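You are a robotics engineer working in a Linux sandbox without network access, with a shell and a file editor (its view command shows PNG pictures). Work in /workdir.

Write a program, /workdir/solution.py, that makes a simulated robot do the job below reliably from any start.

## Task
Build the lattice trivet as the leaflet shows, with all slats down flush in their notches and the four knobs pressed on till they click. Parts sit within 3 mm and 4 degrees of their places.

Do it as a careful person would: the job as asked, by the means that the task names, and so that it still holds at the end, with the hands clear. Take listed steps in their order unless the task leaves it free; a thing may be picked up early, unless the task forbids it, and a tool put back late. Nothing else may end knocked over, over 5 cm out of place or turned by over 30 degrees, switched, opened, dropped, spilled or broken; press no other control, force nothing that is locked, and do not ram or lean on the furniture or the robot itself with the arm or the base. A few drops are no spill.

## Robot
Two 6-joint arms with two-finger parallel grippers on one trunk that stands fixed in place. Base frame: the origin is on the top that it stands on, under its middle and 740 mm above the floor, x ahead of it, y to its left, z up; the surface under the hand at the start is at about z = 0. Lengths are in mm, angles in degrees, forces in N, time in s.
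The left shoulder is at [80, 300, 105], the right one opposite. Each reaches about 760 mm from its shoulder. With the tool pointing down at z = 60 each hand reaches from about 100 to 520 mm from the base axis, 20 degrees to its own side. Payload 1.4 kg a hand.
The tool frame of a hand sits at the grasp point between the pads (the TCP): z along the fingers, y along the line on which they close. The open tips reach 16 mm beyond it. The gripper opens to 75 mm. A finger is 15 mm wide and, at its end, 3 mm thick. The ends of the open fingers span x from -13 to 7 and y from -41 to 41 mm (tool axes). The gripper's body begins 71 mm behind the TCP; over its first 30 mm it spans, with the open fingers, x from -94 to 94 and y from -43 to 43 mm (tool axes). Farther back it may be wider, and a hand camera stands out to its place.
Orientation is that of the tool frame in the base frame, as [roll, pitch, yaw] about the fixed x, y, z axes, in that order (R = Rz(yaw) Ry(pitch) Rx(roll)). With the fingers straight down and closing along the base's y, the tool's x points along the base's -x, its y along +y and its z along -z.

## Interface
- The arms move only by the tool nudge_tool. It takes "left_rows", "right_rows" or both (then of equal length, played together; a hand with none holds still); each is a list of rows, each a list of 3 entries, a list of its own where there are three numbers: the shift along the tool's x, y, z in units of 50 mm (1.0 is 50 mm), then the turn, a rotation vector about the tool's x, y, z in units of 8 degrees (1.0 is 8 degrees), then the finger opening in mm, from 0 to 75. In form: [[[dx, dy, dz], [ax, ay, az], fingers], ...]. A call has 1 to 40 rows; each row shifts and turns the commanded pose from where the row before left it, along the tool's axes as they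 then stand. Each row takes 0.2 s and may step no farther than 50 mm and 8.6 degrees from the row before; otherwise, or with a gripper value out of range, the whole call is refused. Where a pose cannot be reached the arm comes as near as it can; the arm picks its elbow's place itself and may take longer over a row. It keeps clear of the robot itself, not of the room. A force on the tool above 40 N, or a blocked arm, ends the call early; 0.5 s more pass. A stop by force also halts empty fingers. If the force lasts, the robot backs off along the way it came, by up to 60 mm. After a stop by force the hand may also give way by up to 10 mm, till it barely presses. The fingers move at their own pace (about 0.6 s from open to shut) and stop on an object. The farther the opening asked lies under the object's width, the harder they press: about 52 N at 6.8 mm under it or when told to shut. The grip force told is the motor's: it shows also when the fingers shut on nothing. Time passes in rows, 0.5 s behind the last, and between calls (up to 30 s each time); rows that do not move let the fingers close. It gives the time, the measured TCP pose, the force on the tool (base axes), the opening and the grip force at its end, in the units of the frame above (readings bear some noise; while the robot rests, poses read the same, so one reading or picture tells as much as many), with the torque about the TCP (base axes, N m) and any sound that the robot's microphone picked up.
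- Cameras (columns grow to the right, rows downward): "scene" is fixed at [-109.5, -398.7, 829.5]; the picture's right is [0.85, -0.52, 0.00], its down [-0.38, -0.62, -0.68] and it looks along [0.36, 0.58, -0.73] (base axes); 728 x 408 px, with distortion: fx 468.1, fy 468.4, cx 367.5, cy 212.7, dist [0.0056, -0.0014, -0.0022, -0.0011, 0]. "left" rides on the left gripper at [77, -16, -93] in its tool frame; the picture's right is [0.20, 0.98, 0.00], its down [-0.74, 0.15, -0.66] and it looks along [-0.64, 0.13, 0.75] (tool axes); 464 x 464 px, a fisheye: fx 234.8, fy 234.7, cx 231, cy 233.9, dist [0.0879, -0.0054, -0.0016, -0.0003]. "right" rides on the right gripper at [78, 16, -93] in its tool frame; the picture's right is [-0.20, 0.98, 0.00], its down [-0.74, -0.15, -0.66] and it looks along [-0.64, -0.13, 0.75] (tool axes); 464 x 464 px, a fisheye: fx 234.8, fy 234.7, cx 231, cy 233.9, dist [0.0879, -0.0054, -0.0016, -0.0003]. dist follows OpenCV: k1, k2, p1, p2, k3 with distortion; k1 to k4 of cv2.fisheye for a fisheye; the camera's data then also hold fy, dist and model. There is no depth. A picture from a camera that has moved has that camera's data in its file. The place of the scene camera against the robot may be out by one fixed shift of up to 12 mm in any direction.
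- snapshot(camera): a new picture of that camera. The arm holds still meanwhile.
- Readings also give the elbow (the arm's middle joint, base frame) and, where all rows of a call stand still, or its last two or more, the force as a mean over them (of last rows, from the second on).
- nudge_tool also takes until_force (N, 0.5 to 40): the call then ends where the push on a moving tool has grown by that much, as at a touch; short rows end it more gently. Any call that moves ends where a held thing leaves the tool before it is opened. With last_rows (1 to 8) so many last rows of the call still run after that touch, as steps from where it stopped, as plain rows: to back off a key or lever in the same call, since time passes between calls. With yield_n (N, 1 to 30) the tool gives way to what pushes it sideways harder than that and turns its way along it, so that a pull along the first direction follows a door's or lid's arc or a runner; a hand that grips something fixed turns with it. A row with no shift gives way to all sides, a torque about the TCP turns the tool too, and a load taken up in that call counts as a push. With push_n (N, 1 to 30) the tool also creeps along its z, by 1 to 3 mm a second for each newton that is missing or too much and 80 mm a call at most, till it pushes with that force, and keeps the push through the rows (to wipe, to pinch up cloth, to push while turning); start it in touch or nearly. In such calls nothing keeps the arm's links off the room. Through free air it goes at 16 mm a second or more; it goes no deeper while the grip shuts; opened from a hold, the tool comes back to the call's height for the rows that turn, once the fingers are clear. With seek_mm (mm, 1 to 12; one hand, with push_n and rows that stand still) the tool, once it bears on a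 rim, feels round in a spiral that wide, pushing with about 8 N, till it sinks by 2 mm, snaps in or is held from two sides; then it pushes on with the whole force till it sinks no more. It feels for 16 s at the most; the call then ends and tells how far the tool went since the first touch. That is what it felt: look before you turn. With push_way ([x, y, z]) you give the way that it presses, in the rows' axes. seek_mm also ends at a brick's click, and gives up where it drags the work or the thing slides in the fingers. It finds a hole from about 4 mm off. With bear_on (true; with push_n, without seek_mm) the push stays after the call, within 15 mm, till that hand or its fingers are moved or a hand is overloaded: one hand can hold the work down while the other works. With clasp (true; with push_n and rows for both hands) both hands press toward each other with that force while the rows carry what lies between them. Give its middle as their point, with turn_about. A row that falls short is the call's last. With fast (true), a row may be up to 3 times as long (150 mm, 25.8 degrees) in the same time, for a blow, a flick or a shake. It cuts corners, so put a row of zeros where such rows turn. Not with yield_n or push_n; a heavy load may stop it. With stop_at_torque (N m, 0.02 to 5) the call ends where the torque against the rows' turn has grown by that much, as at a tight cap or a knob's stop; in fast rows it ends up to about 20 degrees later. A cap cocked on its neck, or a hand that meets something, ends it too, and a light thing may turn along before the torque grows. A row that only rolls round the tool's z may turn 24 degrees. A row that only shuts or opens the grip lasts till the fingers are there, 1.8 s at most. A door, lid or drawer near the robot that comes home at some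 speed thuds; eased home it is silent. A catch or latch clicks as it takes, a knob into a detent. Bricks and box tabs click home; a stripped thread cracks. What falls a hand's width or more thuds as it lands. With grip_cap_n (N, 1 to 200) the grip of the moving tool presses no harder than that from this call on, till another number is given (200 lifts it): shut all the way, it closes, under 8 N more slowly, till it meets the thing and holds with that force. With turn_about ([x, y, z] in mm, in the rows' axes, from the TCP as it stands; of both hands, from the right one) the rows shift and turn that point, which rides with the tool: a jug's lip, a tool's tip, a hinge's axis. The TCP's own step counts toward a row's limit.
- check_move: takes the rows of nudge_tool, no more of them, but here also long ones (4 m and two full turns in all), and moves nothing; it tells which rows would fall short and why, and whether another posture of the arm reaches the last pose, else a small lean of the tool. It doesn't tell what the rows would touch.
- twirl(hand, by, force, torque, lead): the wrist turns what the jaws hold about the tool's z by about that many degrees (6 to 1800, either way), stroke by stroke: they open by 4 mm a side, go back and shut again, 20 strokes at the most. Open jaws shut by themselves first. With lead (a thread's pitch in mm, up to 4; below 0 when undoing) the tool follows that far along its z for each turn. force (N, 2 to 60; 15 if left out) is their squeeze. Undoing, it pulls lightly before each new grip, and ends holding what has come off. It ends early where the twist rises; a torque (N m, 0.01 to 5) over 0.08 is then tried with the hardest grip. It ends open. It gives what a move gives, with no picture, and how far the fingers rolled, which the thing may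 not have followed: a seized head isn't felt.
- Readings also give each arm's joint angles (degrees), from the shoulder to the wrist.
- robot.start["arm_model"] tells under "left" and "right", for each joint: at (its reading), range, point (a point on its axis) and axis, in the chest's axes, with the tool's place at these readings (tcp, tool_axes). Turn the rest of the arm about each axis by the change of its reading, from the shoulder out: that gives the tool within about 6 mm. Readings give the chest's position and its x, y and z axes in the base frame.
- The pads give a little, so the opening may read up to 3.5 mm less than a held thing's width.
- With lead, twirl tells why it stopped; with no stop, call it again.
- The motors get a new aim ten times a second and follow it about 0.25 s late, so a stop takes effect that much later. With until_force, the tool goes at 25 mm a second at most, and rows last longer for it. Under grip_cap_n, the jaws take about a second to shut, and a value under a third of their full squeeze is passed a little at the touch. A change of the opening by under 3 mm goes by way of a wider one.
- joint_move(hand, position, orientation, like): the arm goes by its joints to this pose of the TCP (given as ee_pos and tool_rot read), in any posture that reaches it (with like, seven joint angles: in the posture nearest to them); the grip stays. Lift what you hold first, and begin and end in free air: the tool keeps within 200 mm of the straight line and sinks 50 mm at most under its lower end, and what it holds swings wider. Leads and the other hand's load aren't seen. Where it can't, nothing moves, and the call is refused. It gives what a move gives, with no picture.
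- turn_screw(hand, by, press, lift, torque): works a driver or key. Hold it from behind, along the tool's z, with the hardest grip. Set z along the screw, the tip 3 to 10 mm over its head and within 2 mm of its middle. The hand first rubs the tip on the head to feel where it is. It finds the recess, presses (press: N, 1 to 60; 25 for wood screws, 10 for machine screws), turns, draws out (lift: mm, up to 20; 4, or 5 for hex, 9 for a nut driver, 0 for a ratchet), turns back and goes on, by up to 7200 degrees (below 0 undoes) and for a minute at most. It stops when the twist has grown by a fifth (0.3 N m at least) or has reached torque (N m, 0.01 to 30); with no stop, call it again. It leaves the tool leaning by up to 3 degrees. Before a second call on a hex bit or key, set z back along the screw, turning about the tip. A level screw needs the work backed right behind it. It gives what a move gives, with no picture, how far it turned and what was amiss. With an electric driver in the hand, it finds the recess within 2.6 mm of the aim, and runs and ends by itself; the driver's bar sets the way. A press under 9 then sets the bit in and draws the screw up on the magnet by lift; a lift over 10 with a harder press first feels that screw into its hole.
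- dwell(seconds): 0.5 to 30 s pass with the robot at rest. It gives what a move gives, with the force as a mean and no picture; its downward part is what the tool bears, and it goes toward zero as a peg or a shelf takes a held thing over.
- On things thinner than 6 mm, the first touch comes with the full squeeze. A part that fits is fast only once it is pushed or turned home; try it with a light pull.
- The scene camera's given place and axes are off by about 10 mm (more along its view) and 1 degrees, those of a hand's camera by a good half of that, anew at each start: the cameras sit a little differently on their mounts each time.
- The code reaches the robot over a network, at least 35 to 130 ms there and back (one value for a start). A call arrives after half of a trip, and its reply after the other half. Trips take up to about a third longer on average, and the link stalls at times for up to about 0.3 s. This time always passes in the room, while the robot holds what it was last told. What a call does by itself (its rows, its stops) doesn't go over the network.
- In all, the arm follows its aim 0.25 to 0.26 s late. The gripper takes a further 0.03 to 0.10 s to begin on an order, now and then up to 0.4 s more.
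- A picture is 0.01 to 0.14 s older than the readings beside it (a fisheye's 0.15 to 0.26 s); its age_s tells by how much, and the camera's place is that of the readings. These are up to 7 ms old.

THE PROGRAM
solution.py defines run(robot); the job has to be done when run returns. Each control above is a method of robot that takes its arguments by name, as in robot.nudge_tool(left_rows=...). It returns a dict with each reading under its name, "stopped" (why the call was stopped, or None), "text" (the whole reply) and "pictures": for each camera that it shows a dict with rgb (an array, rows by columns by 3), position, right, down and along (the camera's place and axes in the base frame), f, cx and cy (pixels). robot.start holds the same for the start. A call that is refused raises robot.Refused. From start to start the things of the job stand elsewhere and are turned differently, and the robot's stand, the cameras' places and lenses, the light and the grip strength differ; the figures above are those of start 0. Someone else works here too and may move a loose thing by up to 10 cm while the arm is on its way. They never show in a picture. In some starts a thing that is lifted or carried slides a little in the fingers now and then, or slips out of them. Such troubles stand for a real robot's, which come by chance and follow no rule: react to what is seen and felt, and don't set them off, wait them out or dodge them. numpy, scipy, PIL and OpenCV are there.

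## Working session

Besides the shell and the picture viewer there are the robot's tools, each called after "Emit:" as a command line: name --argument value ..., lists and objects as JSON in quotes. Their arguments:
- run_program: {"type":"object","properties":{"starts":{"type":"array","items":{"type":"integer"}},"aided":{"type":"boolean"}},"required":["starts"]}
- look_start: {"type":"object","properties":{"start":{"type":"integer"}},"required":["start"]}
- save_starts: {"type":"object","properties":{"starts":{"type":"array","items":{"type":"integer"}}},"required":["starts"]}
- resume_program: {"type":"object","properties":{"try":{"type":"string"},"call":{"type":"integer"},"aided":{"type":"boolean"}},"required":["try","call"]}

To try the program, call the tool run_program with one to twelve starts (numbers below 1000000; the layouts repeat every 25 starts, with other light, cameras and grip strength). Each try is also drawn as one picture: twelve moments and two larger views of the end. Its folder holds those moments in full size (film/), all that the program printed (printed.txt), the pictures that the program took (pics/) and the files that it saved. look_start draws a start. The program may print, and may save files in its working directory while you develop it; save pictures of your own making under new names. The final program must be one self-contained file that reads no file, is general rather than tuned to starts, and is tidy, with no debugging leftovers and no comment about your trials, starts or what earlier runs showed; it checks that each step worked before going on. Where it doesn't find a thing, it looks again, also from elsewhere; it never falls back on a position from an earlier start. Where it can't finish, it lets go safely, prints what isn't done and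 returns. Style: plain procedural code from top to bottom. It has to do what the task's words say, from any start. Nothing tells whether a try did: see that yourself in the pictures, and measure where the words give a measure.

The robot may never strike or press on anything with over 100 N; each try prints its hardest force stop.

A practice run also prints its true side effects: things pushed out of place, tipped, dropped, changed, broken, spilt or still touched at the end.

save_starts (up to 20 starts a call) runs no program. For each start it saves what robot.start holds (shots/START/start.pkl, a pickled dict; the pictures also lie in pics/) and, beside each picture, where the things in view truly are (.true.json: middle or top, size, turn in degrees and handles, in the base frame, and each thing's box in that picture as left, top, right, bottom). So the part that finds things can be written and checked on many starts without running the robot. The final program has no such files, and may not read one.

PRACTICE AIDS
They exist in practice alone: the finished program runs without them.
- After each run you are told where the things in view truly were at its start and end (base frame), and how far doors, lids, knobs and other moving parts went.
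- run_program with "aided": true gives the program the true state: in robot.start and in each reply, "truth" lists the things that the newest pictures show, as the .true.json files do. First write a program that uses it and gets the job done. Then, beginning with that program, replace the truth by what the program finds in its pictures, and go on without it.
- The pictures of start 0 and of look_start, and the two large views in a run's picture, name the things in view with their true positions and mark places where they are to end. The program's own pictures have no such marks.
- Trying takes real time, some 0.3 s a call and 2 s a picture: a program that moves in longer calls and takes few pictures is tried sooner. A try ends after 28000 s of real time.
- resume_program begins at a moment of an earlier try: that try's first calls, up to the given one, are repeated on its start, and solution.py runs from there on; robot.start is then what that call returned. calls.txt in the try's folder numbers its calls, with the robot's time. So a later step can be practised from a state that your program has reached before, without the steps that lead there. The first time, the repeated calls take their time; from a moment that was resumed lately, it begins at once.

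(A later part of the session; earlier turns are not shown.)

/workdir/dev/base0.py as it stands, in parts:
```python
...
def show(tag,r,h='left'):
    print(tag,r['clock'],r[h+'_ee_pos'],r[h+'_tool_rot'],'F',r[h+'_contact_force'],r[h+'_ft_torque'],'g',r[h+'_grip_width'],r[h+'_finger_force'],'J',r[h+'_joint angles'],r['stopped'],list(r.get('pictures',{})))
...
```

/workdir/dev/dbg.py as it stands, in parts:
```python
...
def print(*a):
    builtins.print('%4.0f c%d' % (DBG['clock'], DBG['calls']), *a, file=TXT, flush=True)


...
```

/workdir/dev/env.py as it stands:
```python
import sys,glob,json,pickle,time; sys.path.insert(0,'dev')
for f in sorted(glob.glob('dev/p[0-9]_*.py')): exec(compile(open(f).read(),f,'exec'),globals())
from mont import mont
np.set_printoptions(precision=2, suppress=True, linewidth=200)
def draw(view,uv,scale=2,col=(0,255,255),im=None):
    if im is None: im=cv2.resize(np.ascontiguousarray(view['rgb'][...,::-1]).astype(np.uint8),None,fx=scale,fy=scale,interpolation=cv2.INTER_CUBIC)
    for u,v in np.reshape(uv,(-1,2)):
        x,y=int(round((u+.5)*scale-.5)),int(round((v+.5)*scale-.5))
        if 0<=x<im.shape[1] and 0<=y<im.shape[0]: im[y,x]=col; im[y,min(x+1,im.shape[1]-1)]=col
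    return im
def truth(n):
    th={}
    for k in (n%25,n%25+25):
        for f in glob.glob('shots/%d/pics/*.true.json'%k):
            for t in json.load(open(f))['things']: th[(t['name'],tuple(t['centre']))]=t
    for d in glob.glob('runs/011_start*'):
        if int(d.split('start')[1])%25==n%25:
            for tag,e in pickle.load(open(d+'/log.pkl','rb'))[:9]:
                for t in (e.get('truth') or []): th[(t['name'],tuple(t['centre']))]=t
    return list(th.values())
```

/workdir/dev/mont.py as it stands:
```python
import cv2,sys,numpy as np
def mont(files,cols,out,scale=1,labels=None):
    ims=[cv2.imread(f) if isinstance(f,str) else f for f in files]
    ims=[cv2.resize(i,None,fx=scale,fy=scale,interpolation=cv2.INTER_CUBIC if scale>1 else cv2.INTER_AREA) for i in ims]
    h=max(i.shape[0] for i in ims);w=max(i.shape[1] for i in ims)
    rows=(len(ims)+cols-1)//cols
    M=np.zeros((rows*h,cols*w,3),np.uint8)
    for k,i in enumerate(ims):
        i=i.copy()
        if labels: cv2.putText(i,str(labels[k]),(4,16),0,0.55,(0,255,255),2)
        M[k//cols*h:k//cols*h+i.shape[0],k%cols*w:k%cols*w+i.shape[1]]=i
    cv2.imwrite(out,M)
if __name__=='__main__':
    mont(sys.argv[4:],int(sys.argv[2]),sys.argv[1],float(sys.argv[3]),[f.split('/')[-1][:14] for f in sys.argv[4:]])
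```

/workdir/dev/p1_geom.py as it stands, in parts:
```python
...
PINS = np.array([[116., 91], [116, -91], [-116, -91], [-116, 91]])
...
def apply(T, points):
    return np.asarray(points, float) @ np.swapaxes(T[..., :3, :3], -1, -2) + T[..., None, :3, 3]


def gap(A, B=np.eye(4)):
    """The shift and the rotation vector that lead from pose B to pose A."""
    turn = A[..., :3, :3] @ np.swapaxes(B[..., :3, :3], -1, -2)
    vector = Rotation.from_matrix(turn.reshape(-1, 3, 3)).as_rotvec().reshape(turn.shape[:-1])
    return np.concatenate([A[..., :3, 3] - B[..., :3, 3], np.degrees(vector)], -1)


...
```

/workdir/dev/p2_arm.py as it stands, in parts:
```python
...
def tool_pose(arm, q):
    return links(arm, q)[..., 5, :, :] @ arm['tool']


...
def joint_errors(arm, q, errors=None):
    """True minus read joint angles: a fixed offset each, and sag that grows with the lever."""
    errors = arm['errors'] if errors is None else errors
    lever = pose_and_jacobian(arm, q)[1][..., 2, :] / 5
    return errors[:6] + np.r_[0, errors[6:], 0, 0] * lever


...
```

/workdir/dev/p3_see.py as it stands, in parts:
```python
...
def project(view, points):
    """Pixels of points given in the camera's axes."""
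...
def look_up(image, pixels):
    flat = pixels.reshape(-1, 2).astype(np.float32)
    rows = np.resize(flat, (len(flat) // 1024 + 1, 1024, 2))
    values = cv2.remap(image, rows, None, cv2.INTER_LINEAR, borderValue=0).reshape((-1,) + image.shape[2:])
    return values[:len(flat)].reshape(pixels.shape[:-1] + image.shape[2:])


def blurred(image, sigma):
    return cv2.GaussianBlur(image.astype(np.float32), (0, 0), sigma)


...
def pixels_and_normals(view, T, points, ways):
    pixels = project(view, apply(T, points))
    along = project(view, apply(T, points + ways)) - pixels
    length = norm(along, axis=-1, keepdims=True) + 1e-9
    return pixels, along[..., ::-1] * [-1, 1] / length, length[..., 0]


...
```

```bash
cd /workdir; cat runs/013_start0/log.txt | cut -c1-230; ls runs/013_start0 | head -80 | tr '\n' ' '
```

```text
   5 c1    move 4 z150 miss [-1.26 -0.13 -2.7  -0.1   0.7  -0.1 ] F [0.0, 0.0, -1.2] w 75.0
  12 c3    move 26 z150 miss [-1.19 -0.27  1.6   0.31  0.56 -0.4 ] F [0.0, -3.0, -0.7] w 75.0
  15 c6    move 8 z150 miss [-2.68  0.89 -1.1  -0.05  0.44  0.4 ] F [-1.5, -3.5, -2.0] w 75.0
  22 c9    move 25 z150 miss [-0.13  1.23 -0.2  -0.07  0.27 -0.2 ] F [0.1, 0.1, -0.3] w 75.0
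  28 c12    move 18 z150 miss [-1.33 -1.09  0.1  -0.13  0.15 -0.1 ] F [-1.8, -1.7, -1.7] w 75.0
  32 c15    move 8 z150 miss [ 1.83 -1.59 -0.6  -0.54  0.21 -0.3 ] F [2.0, 0.8, 1.5] w 75.0
  35 c18    move 8 z150 miss [ 0.89 -2.02 -3.   -0.16  1.02 -0.5 ] F [4.4, -1.6, 2.8] w 75.0
  41 c21    move 18 z150 miss [-0.67 -1.1   0.9  -0.5   0.03 -0.  ] F [2.0, 0.1, 0.7] w 75.0
  48 c24    move 24 z150 miss [-1.23 -1.47 -0.   -0.14  0.42 -0.1 ] F [0.8, -0.3, 1.0] w 75.0
  52 c27    move 7 z150 miss [-1.57 -2.09  2.4  -0.32  0.31 -0.6 ] F [1.3, -1.8, 2.3] w 75.0
  52 c28       fit v4 n166 hits 162 share 0.98 [-0.11  0.29  0.9   0.58  0.23  0.17]
  52 c28       fit v10 n2106 hits 1000 share 0.85 [ 7.81  2.64  6.59  0.46 -1.06 -0.33]
  52 c28       fit v16 n2212 hits 706 share 0.80 [ 0.56  1.66  8.39  2.55 -1.63  0.48]
  52 c28       fit v19 n2231 hits 1139 share 0.85 [-0.41  0.02  2.16  0.36 -0.58  0.1 ]
  52 c28       fit v22 n2251 hits 1648 share 0.83 [-0.47 -0.28  1.96 -0.21 -0.04 -0.09]
  52 c28       fit v25 n2180 hits 938 share 0.83 [ 0.58  1.28  7.84  3.6   0.66 -0.4 ]
  52 c28    parts l(175,540,75)0.78 l(110,500,90)0.76 l(255,542,100)0.74 l(310,505,90)0.71 p(268,2,0)0.69 p(235,-90,178)0.59 p(255,-38,178)0.59 r(270,58,5)0.98 r(268,-152,175)0.62 k(350,475,0)0.97 k(428,522,0)0.96 k(342,422,0)0.89
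  52 c28 KNOWN left [-0.11  0.2  -0.26 -0.19 -2.39  2.97  0.17 -0.32  0.41] cam [-3.    3.88 13.51 -0.58 -0.23 -0.17] frame (246,226,85) leaflet (454,86,10)
  52 c28 PLAN long ('left', '(175,540,75)', 'x-19/l0', 'cost 7', False) cpu 0.4
  85 c30    move 36 z70 miss [ 0.7   1.27  0.89 -0.22  0.3   0.08] F [1.6, 1.6, 1.2] w 75.0
  85 c31    parts l(175,542,75)0.84 l(110,500,90)0.78 l(255,540,100)0.59 l(310,505,90)0.57 p(268,2,0)0.69 p(235,-90,178)0.59 p(255,-38,178)0.59 r(270,58,5)0.98 r(268,-152,175)0.62 k(350,475,0)0.97 k(428,522,0)0.96 k(342,422,0)0.89
  85 c31 PLAN long ('left', '(175,542,75)', 'x-19/l0', 'cost 4', False) cpu 0.3
  85 c31       fit v31 n520 hits 382 share 0.76 [-2.42  0.29  1.15  0.92 -0.17  0.07]
  85 c31       colour long 0.87 seen 1.00
  90 c32    move 4 z46 miss [-0.58 -0.66  0.77 -0.21 -0.16 -0.18] F [0.4, -2.2, -0.8] w 40.0
  90 c33       fit v33 n511 hits 331 share 0.72 [-1.51 -0.05  0.57  0.7   0.19 -0.01]
  90 c33       colour long 0.87 seen 0.90
  96 c35    move 5 z22 miss [-1.87  0.79 -0.57 -0.07  0.24  0.25] F [-1.3, -2.8, -1.0] w 28.2
 101 c37    move 7 z72 miss [-0.42 -0.03 -0.51 -0.29  0.31  0.05] F [0.1, 0.4, 0.4] w 11.2
 101 c37 TAKEN 11.2 [ 0.33  0.   -0.68  0.    0.    0.  ]
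 112 c40    move 43 z70 miss [-1.27  1.46 -1.91 -0.29  0.36  0.12] F [-0.2, -0.3, -2.1] w 11.2
 113 c42       fit v42 n502 hits 141 share 0.71 [-0.66 -0.2  -0.23  0.02 -0.37  0.04]
 113 c42       colour long 0.69 seen 0.53
 113 c42       fit v42 n2116 hits 981 share 0.79 [-1.26  0.27 -0.34 -0.08  0.31 -0.19]
 113 c42   MISS [-2.07 -2.25 40.57 -0.24 -0.47  0.35] frame (245,224,85) load [-20.38   0.22  20.19  -0.02   0.37  -0.04]
 117 c43    move 7 z53 miss [-0.15  0.39 -2.54  0.23  0.15 -0.07] F [-1.2, 0.8, -1.4] w 11.2
 117 c44       fit v44 n502 hits 142 share 0.71 [-0.03  0.02  0.02  0.1   0.01  0.03]
 117 c44       colour long 0.74 seen 0.53
 117 c44       fit v44 n2115 hits 810 share 0.84 [ 0.16 -0.08 -0.21 -0.03  0.36 -0.02]
 117 c44   MISS [ 0.06 -1.41 22.67  0.08  0.18  0.  ] frame (246,225,85) load [-20.35   0.24  20.16  -0.11   0.37  -0.07]
 120 c45    move 7 z53 miss [-0.98  1.35 -1.58  0.18  0.11  0.08] F [-0.6, 0.8, -0.8] w 11.2
 120 c46       fit v46 n502 hits 149 share 0.75 [-0.   -0.01  0.02 -0.04 -0.06  0.03]
 120 c46       colour long 0.71 seen 0.53
 120 c46       fit v46 n2114 hits 835 share 0.84 [ 0.22 -0.14 -0.08 -0.07  0.39  0.09]
 120 c46   MISS [-0.53 -2.14 23.8  -0.16 -0.02  0.08] frame (246,225,85) load [-20.33   0.25  20.17  -0.07   0.43  -0.1 ]
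 124 c47    move 7 z53 miss [ 0.39 -1.04 -0.22 -0.07  0.04  0.02] F [-0.6, 0.2, -0.6] w 11.2
 124 c48       fit v48 n502 hits 145 share 0.73 [ 0.01  0.01 -0.02 -0.03 -0.01  0.03]
 124 c48       colour long 0.73 seen 0.53
 124 c48       fit v48 n2116 hits 822 share 0.83 [-0.25 -0.07 -0.45 -0.08  0.39 -0.05]
 124 c48   MISS [ 1.31 -0.59 25.14  0.01 -0.18  0.1 ] frame (246,224,85) load [-20.33   0.23  20.19  -0.04   0.44  -0.13]
 128 c49    move 7 z53 miss [-0.76  0.37 -0.23  0.11 -0.05 -0.  ] F [-1.5, 1.3, -0.4] w 11.2
 128 c50       fit v50 n502 hits 148 share 0.74 [-0.03  0.02  0.05  0.05 -0.08  0.02]
 128 c50       colour long 0.74 seen 0.53
 128 c50       fit v50 n2115 hits 828 share 0.84 [ 0.09 -0.   -0.18 -0.08  0.39  0.05]
 128 c50   MISS [ 0.45 -1.6  24.79  0.13 -0.13 -0.05] frame (246,225,85) load [-20.28   0.24  20.17  -0.09   0.52  -0.15]
 132 c51    move 7 z53 miss [ 0.06  0.37 -0.45 -0.05  0.12  0.18] F [0.2, 0.6, -0.3] w 11.2
 132 c52       fit v52 n502 hits 148 share 0.74 [ 0.04  0.05 -0.23  0.03  0.17  0.05]
 132 c52       colour long 0.73 seen 0.53
 132 c52       fit v52 n2115 hits 830 share 0.84 [-0.2   0.15 -0.22 -0.08  0.39 -0.07]
 132 c52   MISS [-0.23 -0.85 24.81  0.    0.04  0.32] frame (246,224,85) load [-20.38   0.22  20.35  -0.11   0.35  -0.2 ]
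 135 c53    move 7 z53 miss [-0.49  0.22 -0.17  0.01 -0.01 -0.01] F [1.2, -0.5, 0.7] w 11.2
 135 c54       fit v54 n502 hits 145 share 0.73 [-0.02  0.01  0.06  0.05  0.02  0.03]
 135 c54       colour long 0.72 seen 0.53
 135 c54       fit v54 n2115 hits 824 share 0.83 [ 0.68 -0.06 -0.45 -0.1   0.38  0.15]
 135 c54   MISS [ 1.19 -1.36 25.29  0.18 -0.13 -0.1 ] frame (246,225,85) load [-20.36   0.23  20.27  -0.16   0.33  -0.23]
 138 c55    move 5 z39 miss [-0.64  0.61  8.6   0.1  -0.16  0.06] F [-0.1, -2.8, 8.6] w 11.2
 138 c56       fit v56 n502 hits 144 share 0.72 [-0.02  0.05 -0.22  0.02  0.24  0.05]
 138 c56       colour long 0.75 seen 0.54
 138 c56       fit v56 n2113 hits 786 share 0.84 [-0.16 -0.12 -0.61 -0.09  0.48  0.12]
 138 c56   MISS [ 0.04 -1.99 19.92  0.29  0.34 -0.05] frame (246,225,85) load [-20.43   0.21  20.41  -0.18   0.1   -0.28]
 142 c57    move 5 z26 miss [-0.68  0.74 20.93  0.27 -0.59 -0.13] F [-0.5, -2.2, 18.9] w 11.2
 142 c58       fit v58 n502 hits 141 share 0.71 [-0.03  0.03 -0.03  0.06  0.23  0.06]
 142 c58       colour long 0.71 seen 0.54
 142 c58       fit v58 n2111 hits 774 share 0.83 [-0.28 -0.05 -1.19 -0.05  0.53  0.02]
 142 c58   MISS [-0.32 -1.76 19.91  0.81  0.49 -0.02] frame (246,225,85) load [-20.48   0.22  20.36  -0.24  -0.13  -0.34]
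 147 c60    move 6 z69 miss [ 0.22  1.54 -0.55  0.44 -0.11 -0.01] F [-0.8, -0.4, -1.1] w 28.1
 149 c62 FITTED long
 149 c62 PLAN long ('left', '(110,500,90)', 'x-19/l0', 'cost 4', False) cpu 0.3
 162 c65    move 47 z71 miss [-1.05  1.29 -0.13  0.47  0.51  0.19] F [-0.1, -1.6, -0.8] w 75.0
 162 c66    parts l(110,500,90)0.87 l(310,505,90)0.55 l(255,540,100)0.51 p(268,2,0)0.69 p(235,-90,178)0.59 p(255,-38,178)0.59 r(270,58,5)0.97 r(268,-152,175)0.62 k(350,475,0)0.97 k(428,522,0)0.96 k(342,422,0)0.89 k(425,420,0)0.86 
 162 c66 PLAN long ('left', '(110,500,90)', 'x-19/l0', 'cost 4', False) cpu 0.2
 162 c66       fit v66 n520 hits 364 share 0.73 [-2.67  0.29  0.93  0.73 -0.54 -0.02]
 162 c66       colour long 0.80 seen 1.00
 167 c67    move 4 z45 miss [-0.75 -0.12 -0.16 -0.17  0.09  0.49] F [1.1, -0.4, 0.4] w 39.8
 167 c68       fit v68 n511 hits 294 share 0.64 [-0.79  0.12 -1.63  0.05 -0.22 -0.11]
 167 c68       colour long 0.82 seen 0.89
 173 c70    move 6 z20 miss [-0.58  1.11 -1.13 -0.17 -0.07  0.44] F [1.3, 0.0, 0.9] w 28.1
 177 c72    move 7 z70 miss [-0.5  -0.28 -1.5  -0.08 -0.07  0.14] F [1.1, -0.7, -0.3] w 11.3
 177 c72 TAKEN 11.3 [ 0.78  0.   -1.16  0.    0.    0.  ]
 189 c75    move 47 z69 miss [ 2.17 -1.35 -1.59 -0.67  0.25 -0.1 ] F [2.5, -1.3, 0.2] w 11.3
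 190 c77       fit v77 n502 hits 130 share 0.66 [-0.39 -0.15  0.43 -1.3  -0.86 -0.11]
 190 c77       colour long 0.71 seen 0.54
 190 c77       fit v77 n2051 hits 1029 share 0.77 [-0.21  1.5   0.11  0.    0.28 -0.21]
 190 c77   MISS [ 1.66  2.37 41.16 -1.45 -1.35  0.02] frame (244,225,85) load [-20.05  -0.33  19.21   1.3    0.86   0.11]
 194 c78    move 7 z52 miss [-2.4  -1.29  0.32 -0.09  0.13  0.13] F [-1.2, -1.4, 0.0] w 11.3
 194 c79       fit v79 n502 hits 126 share 0.64 [ 0.14  0.03  0.25 -0.13 -0.38  0.02]
 194 c79       colour long 0.72 seen 0.54
 194 c79       fit v79 n2035 hits 874 share 0.73 [ 0.83 -0.71  0.02 -0.09  0.42  0.28]
 194 c79   MISS [ 3.12 -3.87 25.82 -0.25 -0.48 -0.16] frame (245,225,85) load [-20.06  -0.4   19.09   1.44   1.23   0.09]
 198 c80    move 7 z52 miss [ 0.18 -0.74 -0.4  -0.05  0.12 -0.14] F [-0.9, 1.1, -0.5] w 11.3
 198 c81       fit v81 n502 hits 134 share 0.68 [-0.12 -0.09  0.27 -0.13 -0.03  0.03]
 198 c81       colour long 0.73 seen 0.54
 198 c81       fit v81 n2030 hits 898 share 0.76 [-0.94  0.04 -0.04 -0.07  0.42 -0.26]
 198 c81   MISS [-0.03 -0.59 25.05 -0.18 -0.21  0.23] frame (245,224,85) load [-19.92  -0.34  18.83   1.57   1.26   0.07]
 201 c82    move 7 z52 miss [ 0.11 -0.93 -0.44  0.18 -0.2  -0.08] F [-0.1, -0.4, -0.1] w 11.3
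 201 c83       fit v83 n502 hits 134 share 0.69 [-0.03 -0.01  0.09 -0.1  -0.03  0.04]
 201 c83       colour long 0.73 seen 0.54
 201 c83       fit v83 n2032 hits 859 share 0.73 [ 0.04  0.01 -0.07 -0.1   0.45  0.03]
 201 c83   MISS [ 1.27 -0.71 24.56  0.16  0.02 -0.08] frame (245,224,85) load [-19.88  -0.36  18.75   1.67   1.29   0.02]
 205 c84    move 7 z52 miss [ 0.62  0.3   0.61 -0.2   0.08  0.04] F [0.4, 0.0, 0.2] w 11.3
 205 c85       fit v85 n502 hits 130 share 0.67 [-0.01 -0.02 -0.05 -0.07  0.04  0.02]
 205 c85       colour long 0.73 seen 0.54
 205 c85       fit v85 n2030 hits 879 share 0.74 [-0.1  -0.09  0.1  -0.14  0.37 -0.07]
 205 c85   MISS [ 0.3  -0.3  25.78 -0.05 -0.36  0.1 ] frame (245,224,85) load [-19.88  -0.34  18.78   1.74   1.25  -0.  ]
 208 c86    move 5 z38 miss [ 0.82  1.01  1.11  0.21 -0.19 -0.28] F [1.0, 0.8, 0.0] w 11.3
 208 c87       fit v87 n502 hits 135 share 0.69 [ 0.08  0.04 -0.14  0.11 -0.02  0.  ]
 208 c87       colour long 0.70 seen 0.54
 208 c87       fit v87 n2022 hits 719 share 0.70 [-0.46  0.43  0.14 -0.11  0.46  0.03]
 208 c87   MISS [-0.9  -0.12 12.35  0.39  0.13 -0.27] frame (245,224,85) load [-19.95  -0.35  18.92   1.63   1.28  -0.  ]
 211 c88    move 5 z25 miss [ 1.29 -0.02  3.41 -0.16 -0.47 -0.22] F [0.1, 1.3, 2.2] w 11.3
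 211 c89       fit v89 n502 hits 126 share 0.65 [-0.07 -0.02 -0.09 -0.07  0.15  0.  ]
 211 c89       colour long 0.63 seen 0.55
 211 c89       fit v89 n2014 hits 593 share 0.68 [-0.19  0.08 -0.21 -0.04  0.46  0.07]
 211 c89   MISS [ 0.26  0.16  1.93  0.56 -0.09 -0.31] frame (244,224,85) load [-19.93  -0.35  18.96   1.7    1.13  -0.  ]
 217 c91    move 6 z69 miss [-0.32  1.49  1.19 -0.03 -0.28 -0.2 ] F [-0.9, 0.8, 0.1] w 28.4
 218 c93 FITTED long
 218 c93 END cpu 53
calls.txt film film.png log.pkl log.txt m0028.png m0031.png m0066.png pics printed.txt solution.py v0004.png v0007.png v0010.png v0013.png v0016.png v0019.png v0022.png v0025.png v0028.png v0031.png v0033.png v0042.png v0044.png v0046.png v0048.png v0050.png v0052.png v0054.png v0056.png v0058.png v0062.png v0066.png v0068.png v0077.png v0079.png v0081.png v0083.png v0085.png v0087.png v0089.png v0093.png 
```

```bash
cd /workdir; cat > dev/show.py <<'EOF'
# show.py RUN id id ... : overlays of the fits
exec(open('dev/env.py').read())
d=sys.argv[1]; LOG=pickle.load(open('runs/%s/log.pkl'%d,'rb')); ims=[]
sc=2 if len(sys.argv)<=6 else 1
for i in map(int,sys.argv[2:]):
    rgb=cv2.imread('runs/%s/v%04d.png'%(d,i))[...,::-1]; im=draw({'rgb':rgb},[],sc); k=0
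    for tag,e in LOG:
        if tag=='fit' and e['view']['id']==i:
            im=draw(None,project(e['view'],apply(e['T'],e['pts'].astype(float)))[::2 if sc==1 else 1],sc,[(0,255,255),(255,255,0),(255,0,255),(0,255,0),(0,0,255)][k%5],im); k+=1
    ims.append(im)
mont(ims,2 if sc==2 else 4,'dev/a.png',1,sys.argv[2:])
EOF
cat > dev/t16.py <<'EOF'
exec(open('dev/env.py').read())
LOG=pickle.load(open('runs/013_start0/log.pkl','rb'))
L=[e for t,e in LOG if t=='state'][0]['cell']['left']
for t,e in LOG:
    if t=='move': m=e
    if t=='fit' and e['view']['id']>30 and len(e['pts'])<1000:
        v=e['view']; q=v['read q']+joint_errors(L,v['read q']); print(v['id'],q-m['q'],gap(tool_pose(L,q),tool_pose(L,m['q'])), m['q']-m['path'][-1])
EOF
python3 dev/t16.py; python3 dev/show.py 013_start0 33 44 56 89
```

```text
31 [-0.11  0.2  -0.17  0.04  0.07 -0.12] [-0.42  0.88 -0.18 -0.03  0.09 -0.01] [ 0.11  0.57 -0.78  0.54  0.18  0.19]
33 [-0.02  0.19 -0.22  0.08  0.09 -0.03] [-0.03  0.8   0.05 -0.01  0.1  -0.02] [-0.15 -0.11 -0.03  0.26 -0.23 -0.34]
42 [ 0.24 -0.31  0.22 -0.08 -0.04  0.25] [-1.04 -0.85  0.27 -0.1  -0.14  0.01] [-0.46 -0.08  0.46 -0.17 -0.4  -0.34]
44 [ 0.1  -0.36  0.27 -0.04 -0.04  0.12] [-1.15 -0.11  0.33 -0.09 -0.1   0.02] [ 0.03  0.33  0.32 -0.41  0.15 -0.03]
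46 [ 0.03 -0.3   0.15  0.06 -0.13  0.09] [-0.97 -0.16  0.52 -0.16 -0.03  0.06] [-0.12 -0.02  0.43 -0.23  0.12 -0.03]
48 [ 0.11 -0.3   0.29 -0.1  -0.07  0.1 ] [-1.11 -0.26 -0.03 -0.11 -0.07 -0.  ] [ 0.12  0.19 -0.15 -0.04 -0.08  0.14]
50 [ 0.07 -0.26  0.18 -0.01 -0.14  0.05] [-0.93 -0.36  0.22 -0.17 -0.03 -0.02] [ 0.07 -0.16  0.24 -0.08  0.12  0.07]
52 [ 0.08 -0.36  0.25 -0.   -0.05  0.1 ] [-1.17 -0.03  0.38 -0.09 -0.08  0.02] [-0.15  0.12 -0.03 -0.   -0.09  0.03]
54 [ 0.08 -0.34  0.27 -0.11 -0.09  0.11] [-0.95 -0.26  0.14 -0.16 -0.12  0.03] [ 0.01 -0.11  0.16 -0.05  0.01  0.  ]
56 [ 0.16 -0.43  0.31 -0.04 -0.06  0.12] [-1.4  -0.34  0.38 -0.12 -0.11 -0.03] [ 0.03 -0.93 -1.12  1.95  0.15  0.09]
58 [ 0.15 -0.39  0.26 -0.03 -0.06  0.22] [-1.27 -0.42  0.44 -0.12 -0.12  0.07] [ 0.23 -2.37 -2.65  4.58  0.48  0.1 ]
66 [-0.06  0.31 -0.26 -0.    0.11 -0.05] [-0.29  1.26  0.02 -0.02  0.12  0.01] [ 0.08 -0.11  0.04 -0.27  0.6   0.26]
68 [-0.17  0.29 -0.18 -0.07  0.01 -0.17] [-0.48  1.13 -0.26 -0.04  0.02  0.  ] [-0.23  0.12 -0.04  0.1   0.05  0.26]
77 [ 0.22 -0.27  0.18  0.02 -0.06  0.25] [-1.25 -0.57  0.16 -0.09 -0.03  0.03] [-0.45  0.55 -0.21 -0.41 -0.71 -0.55]
79 [ 0.1  -0.35  0.23 -0.03 -0.09  0.08] [-1.02 -0.2   0.11 -0.15 -0.09 -0.03] [ 0.47 -0.29  0.14  0.23 -0.13  0.61]
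81 [ 0.04 -0.22  0.15 -0.01 -0.09  0.13] [-0.77 -0.09  0.05 -0.12 -0.03  0.09] [ 0.08  0.19 -0.08 -0.04 -0.1  -0.06]
83 [ 0.05 -0.39  0.31 -0.11 -0.12  0.03] [-1.03 -0.05 -0.1  -0.19 -0.11 -0.02] [ 0.39  0.07  0.09 -0.24  0.25  0.31]
85 [ 0.17 -0.31  0.17 -0.   -0.05  0.13] [-0.9  -0.45  0.28 -0.12 -0.1  -0.04] [-0.31  0.02 -0.2   0.15 -0.22 -0.26]
87 [ 0.15 -0.41  0.21  0.07 -0.11  0.2 ] [-1.37 -0.34  0.42 -0.17 -0.06  0.04] [-0.11 -0.15 -0.1   0.16  0.26 -0.39]
89 [ 0.18 -0.36  0.25  0.   -0.08  0.17] [-1.31 -0.38  0.15 -0.13 -0.06 -0.02] [-0.08 -0.6  -0.34  0.43  0.07 -0.3 ]
```

View /workdir/dev/a.png

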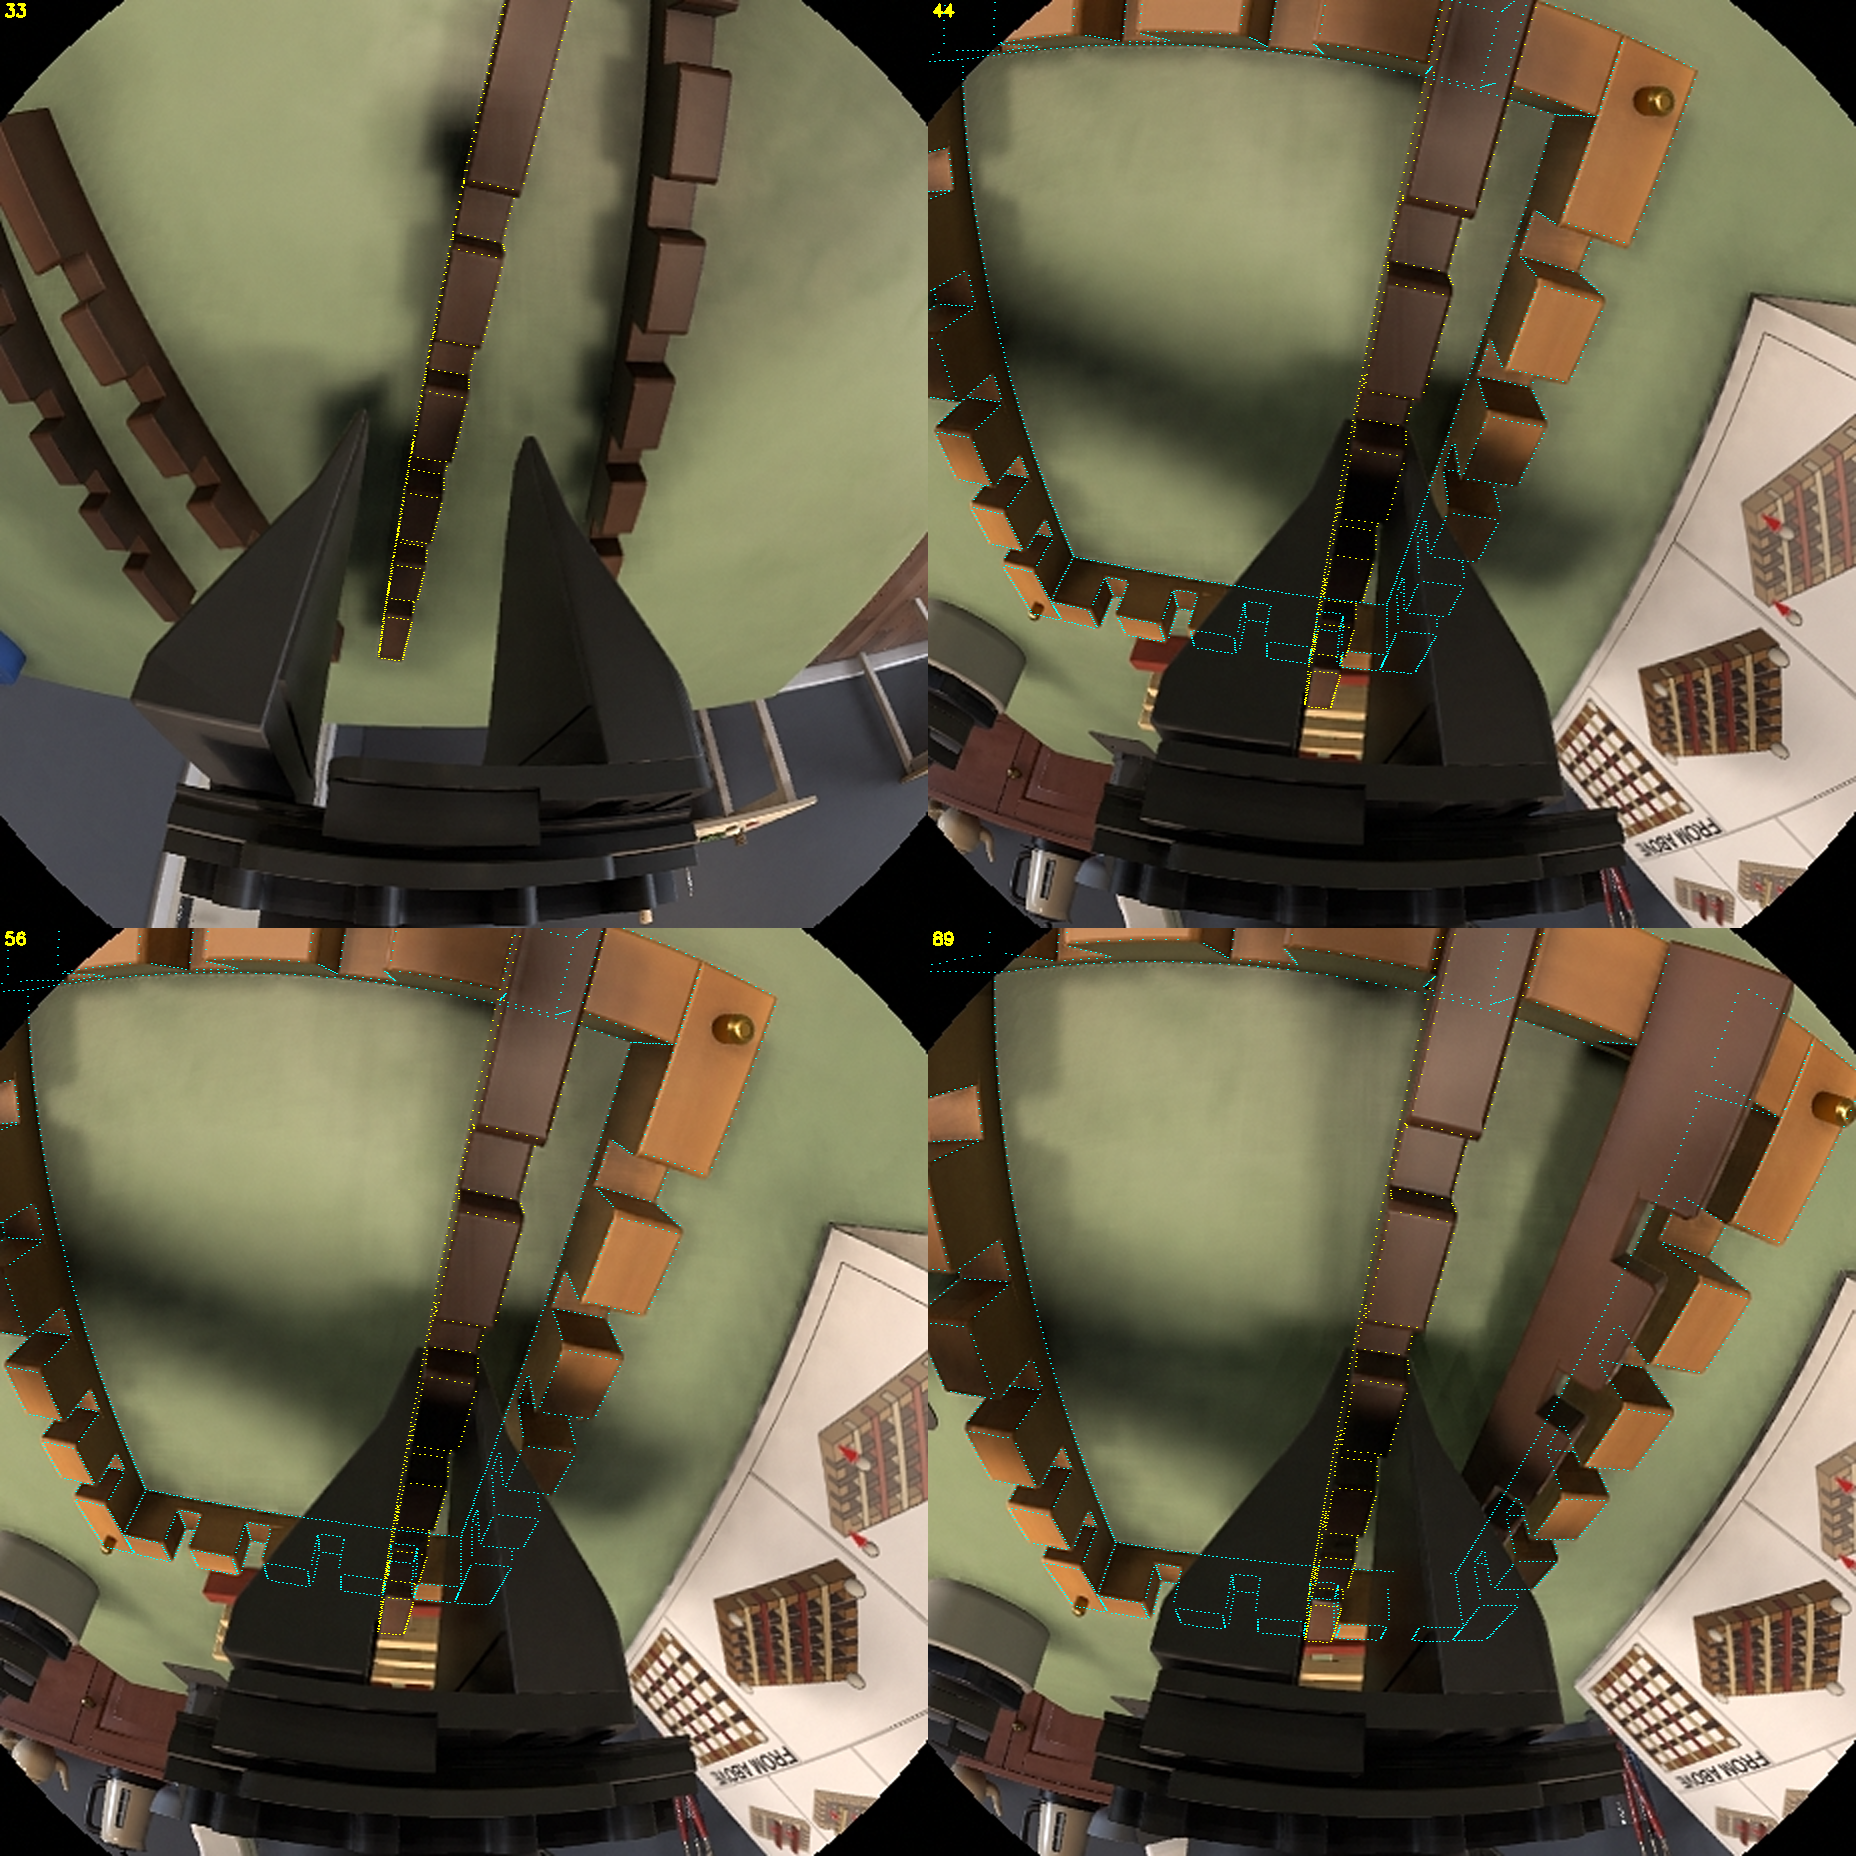

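```bash
cd /workdir; cat > dev/t17.py <<'EOF'
exec(open('dev/env.py').read())
ims=[]
for d,ids in(('013_start0',(44,56,89)),('013_start5',None)):
    LOG=pickle.load(open('runs/%s/log.pkl'%d,'rb'))
    F=[e for t,e in LOG if t=='fit' and len(e['pts'])>1500 and e['view']['id']>30]
    for e in (F[::6] if ids is None else [e for e in F if e['view']['id'] in ids]):
        rgb=cv2.imread('runs/%s/v%04d.png'%(d,e['view']['id']))[...,::-1]
        for p in PINS:
            a=np.linspace(0,6.28,24); c=project(e['view'],apply(e['T'],[[*p,32]]))[0]
            if not(25<c[0]<440 and 25<c[1]<340): continue
            pts=np.vstack([np.c_[p[0]+3*np.cos(a),p[1]+3*np.sin(a),z+0*a] for z in(28,36)])
            im=draw({'rgb':rgb},project(e['view'],apply(e['T'],pts)),6)
            x,y=(c*6).astype(int); ims.append(im[y-110:y+110,x-110:x+110])
mont(ims[:10],5,'dev/a.png')
EOF
python3 dev/t17.py; grep -E "MISS|KNOWN" runs/013_start5/log.txt | cut -c1-200
```

```text
  51 c28 KNOWN left [-0.04 -0.42  0.11  2.56 -0.58 -1.83 -0.79  0.27  0.37] cam [-5.17 -2.22 11.51 -0.25 -0.57 -0.32] frame (273,130,98) leaflet (434,122,-2)
 111 c43   MISS [ 1.1  -0.62 46.87 -0.08 -0.23  0.71] frame (275,130,98) load [-20.83   0.33  16.99  -0.53  -0.31  -0.5 ]
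 115 c45   MISS [-0.88  1.37 24.65  0.16 -0.09  0.29] frame (274,129,98) load [-20.79   0.36  16.99  -0.74  -0.59  -0.57]
 119 c47   MISS [-0.73  1.13 24.91 -0.46 -0.1   0.05] frame (274,129,98) load [-20.8    0.37  17.01  -0.77  -0.59  -0.59]
 122 c49   MISS [ 0.37  0.9  25.37  0.2  -0.27  0.01] frame (274,129,98) load [-20.78   0.36  17.02  -0.79  -0.61  -0.63]
 126 c51   MISS [-0.24  1.43 25.04 -0.27 -0.06 -0.1 ] frame (274,129,98) load [-20.79   0.37  17.02  -0.73  -0.59  -0.63]
 130 c53   MISS [ 0.65  1.38 25.44 -0.14  0.01  0.07] frame (274,129,98) load [-20.77   0.37  17.04  -0.74  -0.56  -0.63]
 133 c55   MISS [ 0.7   1.83 24.46 -0.01 -0.31  0.19] frame (274,130,98) load [-20.79   0.36  17.08  -0.68  -0.57  -0.64]
 136 c57   MISS [-0.66 -0.15 11.18 -0.54 -0.01  0.09] frame (274,130,99) load [-20.76   0.39  16.97  -0.69  -0.57  -0.64]
 140 c59   MISS [-0.99 -0.17  0.7  -0.61  0.22  0.06] frame (275,130,99) load [-20.73   0.38  16.86  -0.7   -0.63  -0.67]
 186 c78   MISS [ 1.64  0.49 44.42 -0.73  0.18  0.79] frame (275,129,98) load [-22.25   0.34  17.42  -0.17  -0.36  -0.5 ]
 190 c80   MISS [ 0.57  0.95 25.21 -0.09 -0.19  0.07] frame (275,129,99) load [-22.25   0.35  17.3   -0.27  -0.43  -0.54]
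 193 c82   MISS [ 0.61  1.08 25.71 -0.04 -0.2   0.17] frame (274,129,99) load [-22.19   0.34  17.25  -0.34  -0.52  -0.6 ]
 197 c84   MISS [ 1.13  1.58 24.85 -0.04 -0.15 -0.05] frame (274,130,99) load [-22.22   0.29  17.43  -0.39  -0.7   -0.65]
 201 c86   MISS [-0.15  0.77 25.18 -0.03 -0.11  0.36] frame (274,129,99) load [-22.24   0.31  17.43  -0.44  -0.72  -0.66]
 204 c88   MISS [ 0.18  0.67 24.11 -0.16 -0.08 -0.06] frame (274,129,99) load [-22.24   0.31  17.47  -0.47  -0.81  -0.69]
 207 c90   MISS [ 0.59  1.1  19.69 -0.36  0.44 -0.19] frame (275,129,99) load [-22.3    0.33  17.43  -0.48  -1.09  -0.63]
 210 c92   MISS [-0.16  0.38 11.82 -0.24  4.09 -0.65] frame (275,129,99) load [-22.76   0.49  16.17  -0.15  -5.06  -0.28]
```

View /workdir/dev/a.png

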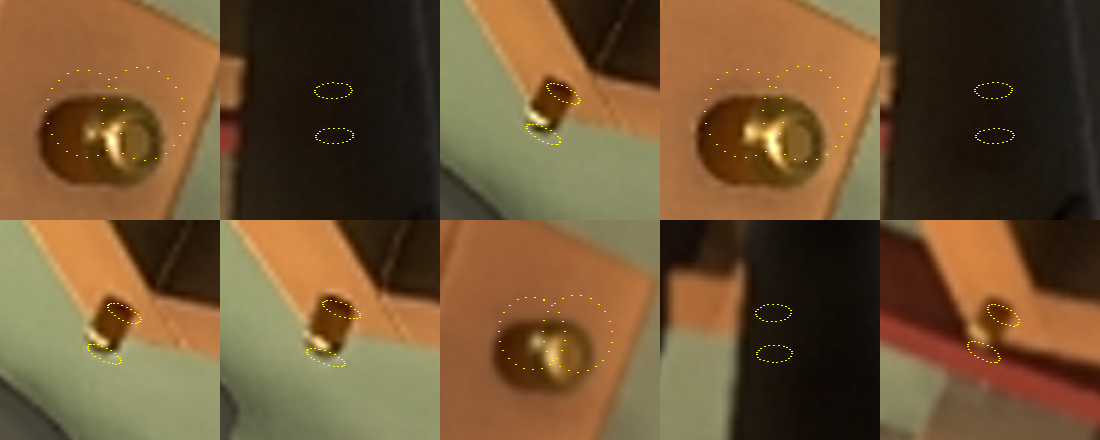

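```bash
cd /workdir; cat > dev/t17.py <<'EOF'
exec(open('dev/env.py').read())
S=[]
for d in('013_start0','013_start5'):
    LOG=pickle.load(open('runs/%s/log.pkl'%d,'rb'))
    for e in [e for t,e in LOG if t=='fit' and len(e['pts'])>1500]:
        rgb=cv2.imread('runs/%s/v%04d.png'%(d,e['view']['id']))[...,::-1]
        for p in PINS:
            c=project(e['view'],apply(e['T'],[[*p,32]]))[0]
            if 25<c[0]<440 and 25<c[1]<250: S.append((e,blurred(rgb,.6),rgb,np.sign(p),c))
print(len(S))
def outl(e,sg,x,y,r,top):
    eye=inv(e['T'])[:3,3]; c=sg*[x,y]; b=np.arctan2(*(eye[:2]-c)[::-1]); a=np.linspace(-1.5,1.5,9)
    ring=lambda a,r,z:np.c_[c[0]+r*np.cos(a),c[1]+r*np.sin(a),z+0*a]
    P=np.vstack([ring(b+a,r,28),ring(b+np.pi+a,r,top)]+[ring(np.array([b-1.57,b+1.57]),r,z) for z in(29,31,33)])
    P2=np.vstack([ring(b+a+.1,r,28),ring(b+np.pi+a+.1,r,top)]+[ring(np.array([b-1.57,b+1.57]),r,z+.3) for z in(29,31,33)])
    return P,P2-P
def sc(x,y,r,top):
    t=0
    for e,im,_,sg,c in S:
        P,W=outl(e,sg,x,y,r,top); px,n,_=pixels_and_normals(e['view'],e['T'],P,W)
        t+=np.sqrt(norm(look_up(im,px+.7*n)-look_up(im,px-.7*n),axis=1)).mean()
    return t/len(S)
from scipy.optimize import minimize
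for x0 in([114,90,3,34.5],[115,91,3,35],[114,91,2.8,34]):
    r=minimize(lambda p:-sc(*p),x0,method='Nelder-Mead',options=dict(initial_simplex=np.vstack([x0,x0+np.eye(4)*.6]),xatol=.02,fatol=.001)); print(r.x,r.fun)
ims=[]
for e,_,rgb,sg,c in S[::len(S)//10][:10]:
    im=draw({'rgb':rgb},project(e['view'],apply(e['T'],outl(e,sg,*r.x)[0])),6); x,y=(c*6).astype(int); ims.append(im[y-90:y+90,x-90:x+90])
mont(ims,5,'dev/a.png')
EOF
python3 dev/t17.py
```

```text
44
[114.04  91.04   2.91  34.76] -6.956067085266113
[114.04  91.     2.9   34.83] -6.958167552947998
[114.03  90.99   2.89  34.9 ] -6.958069324493408
```

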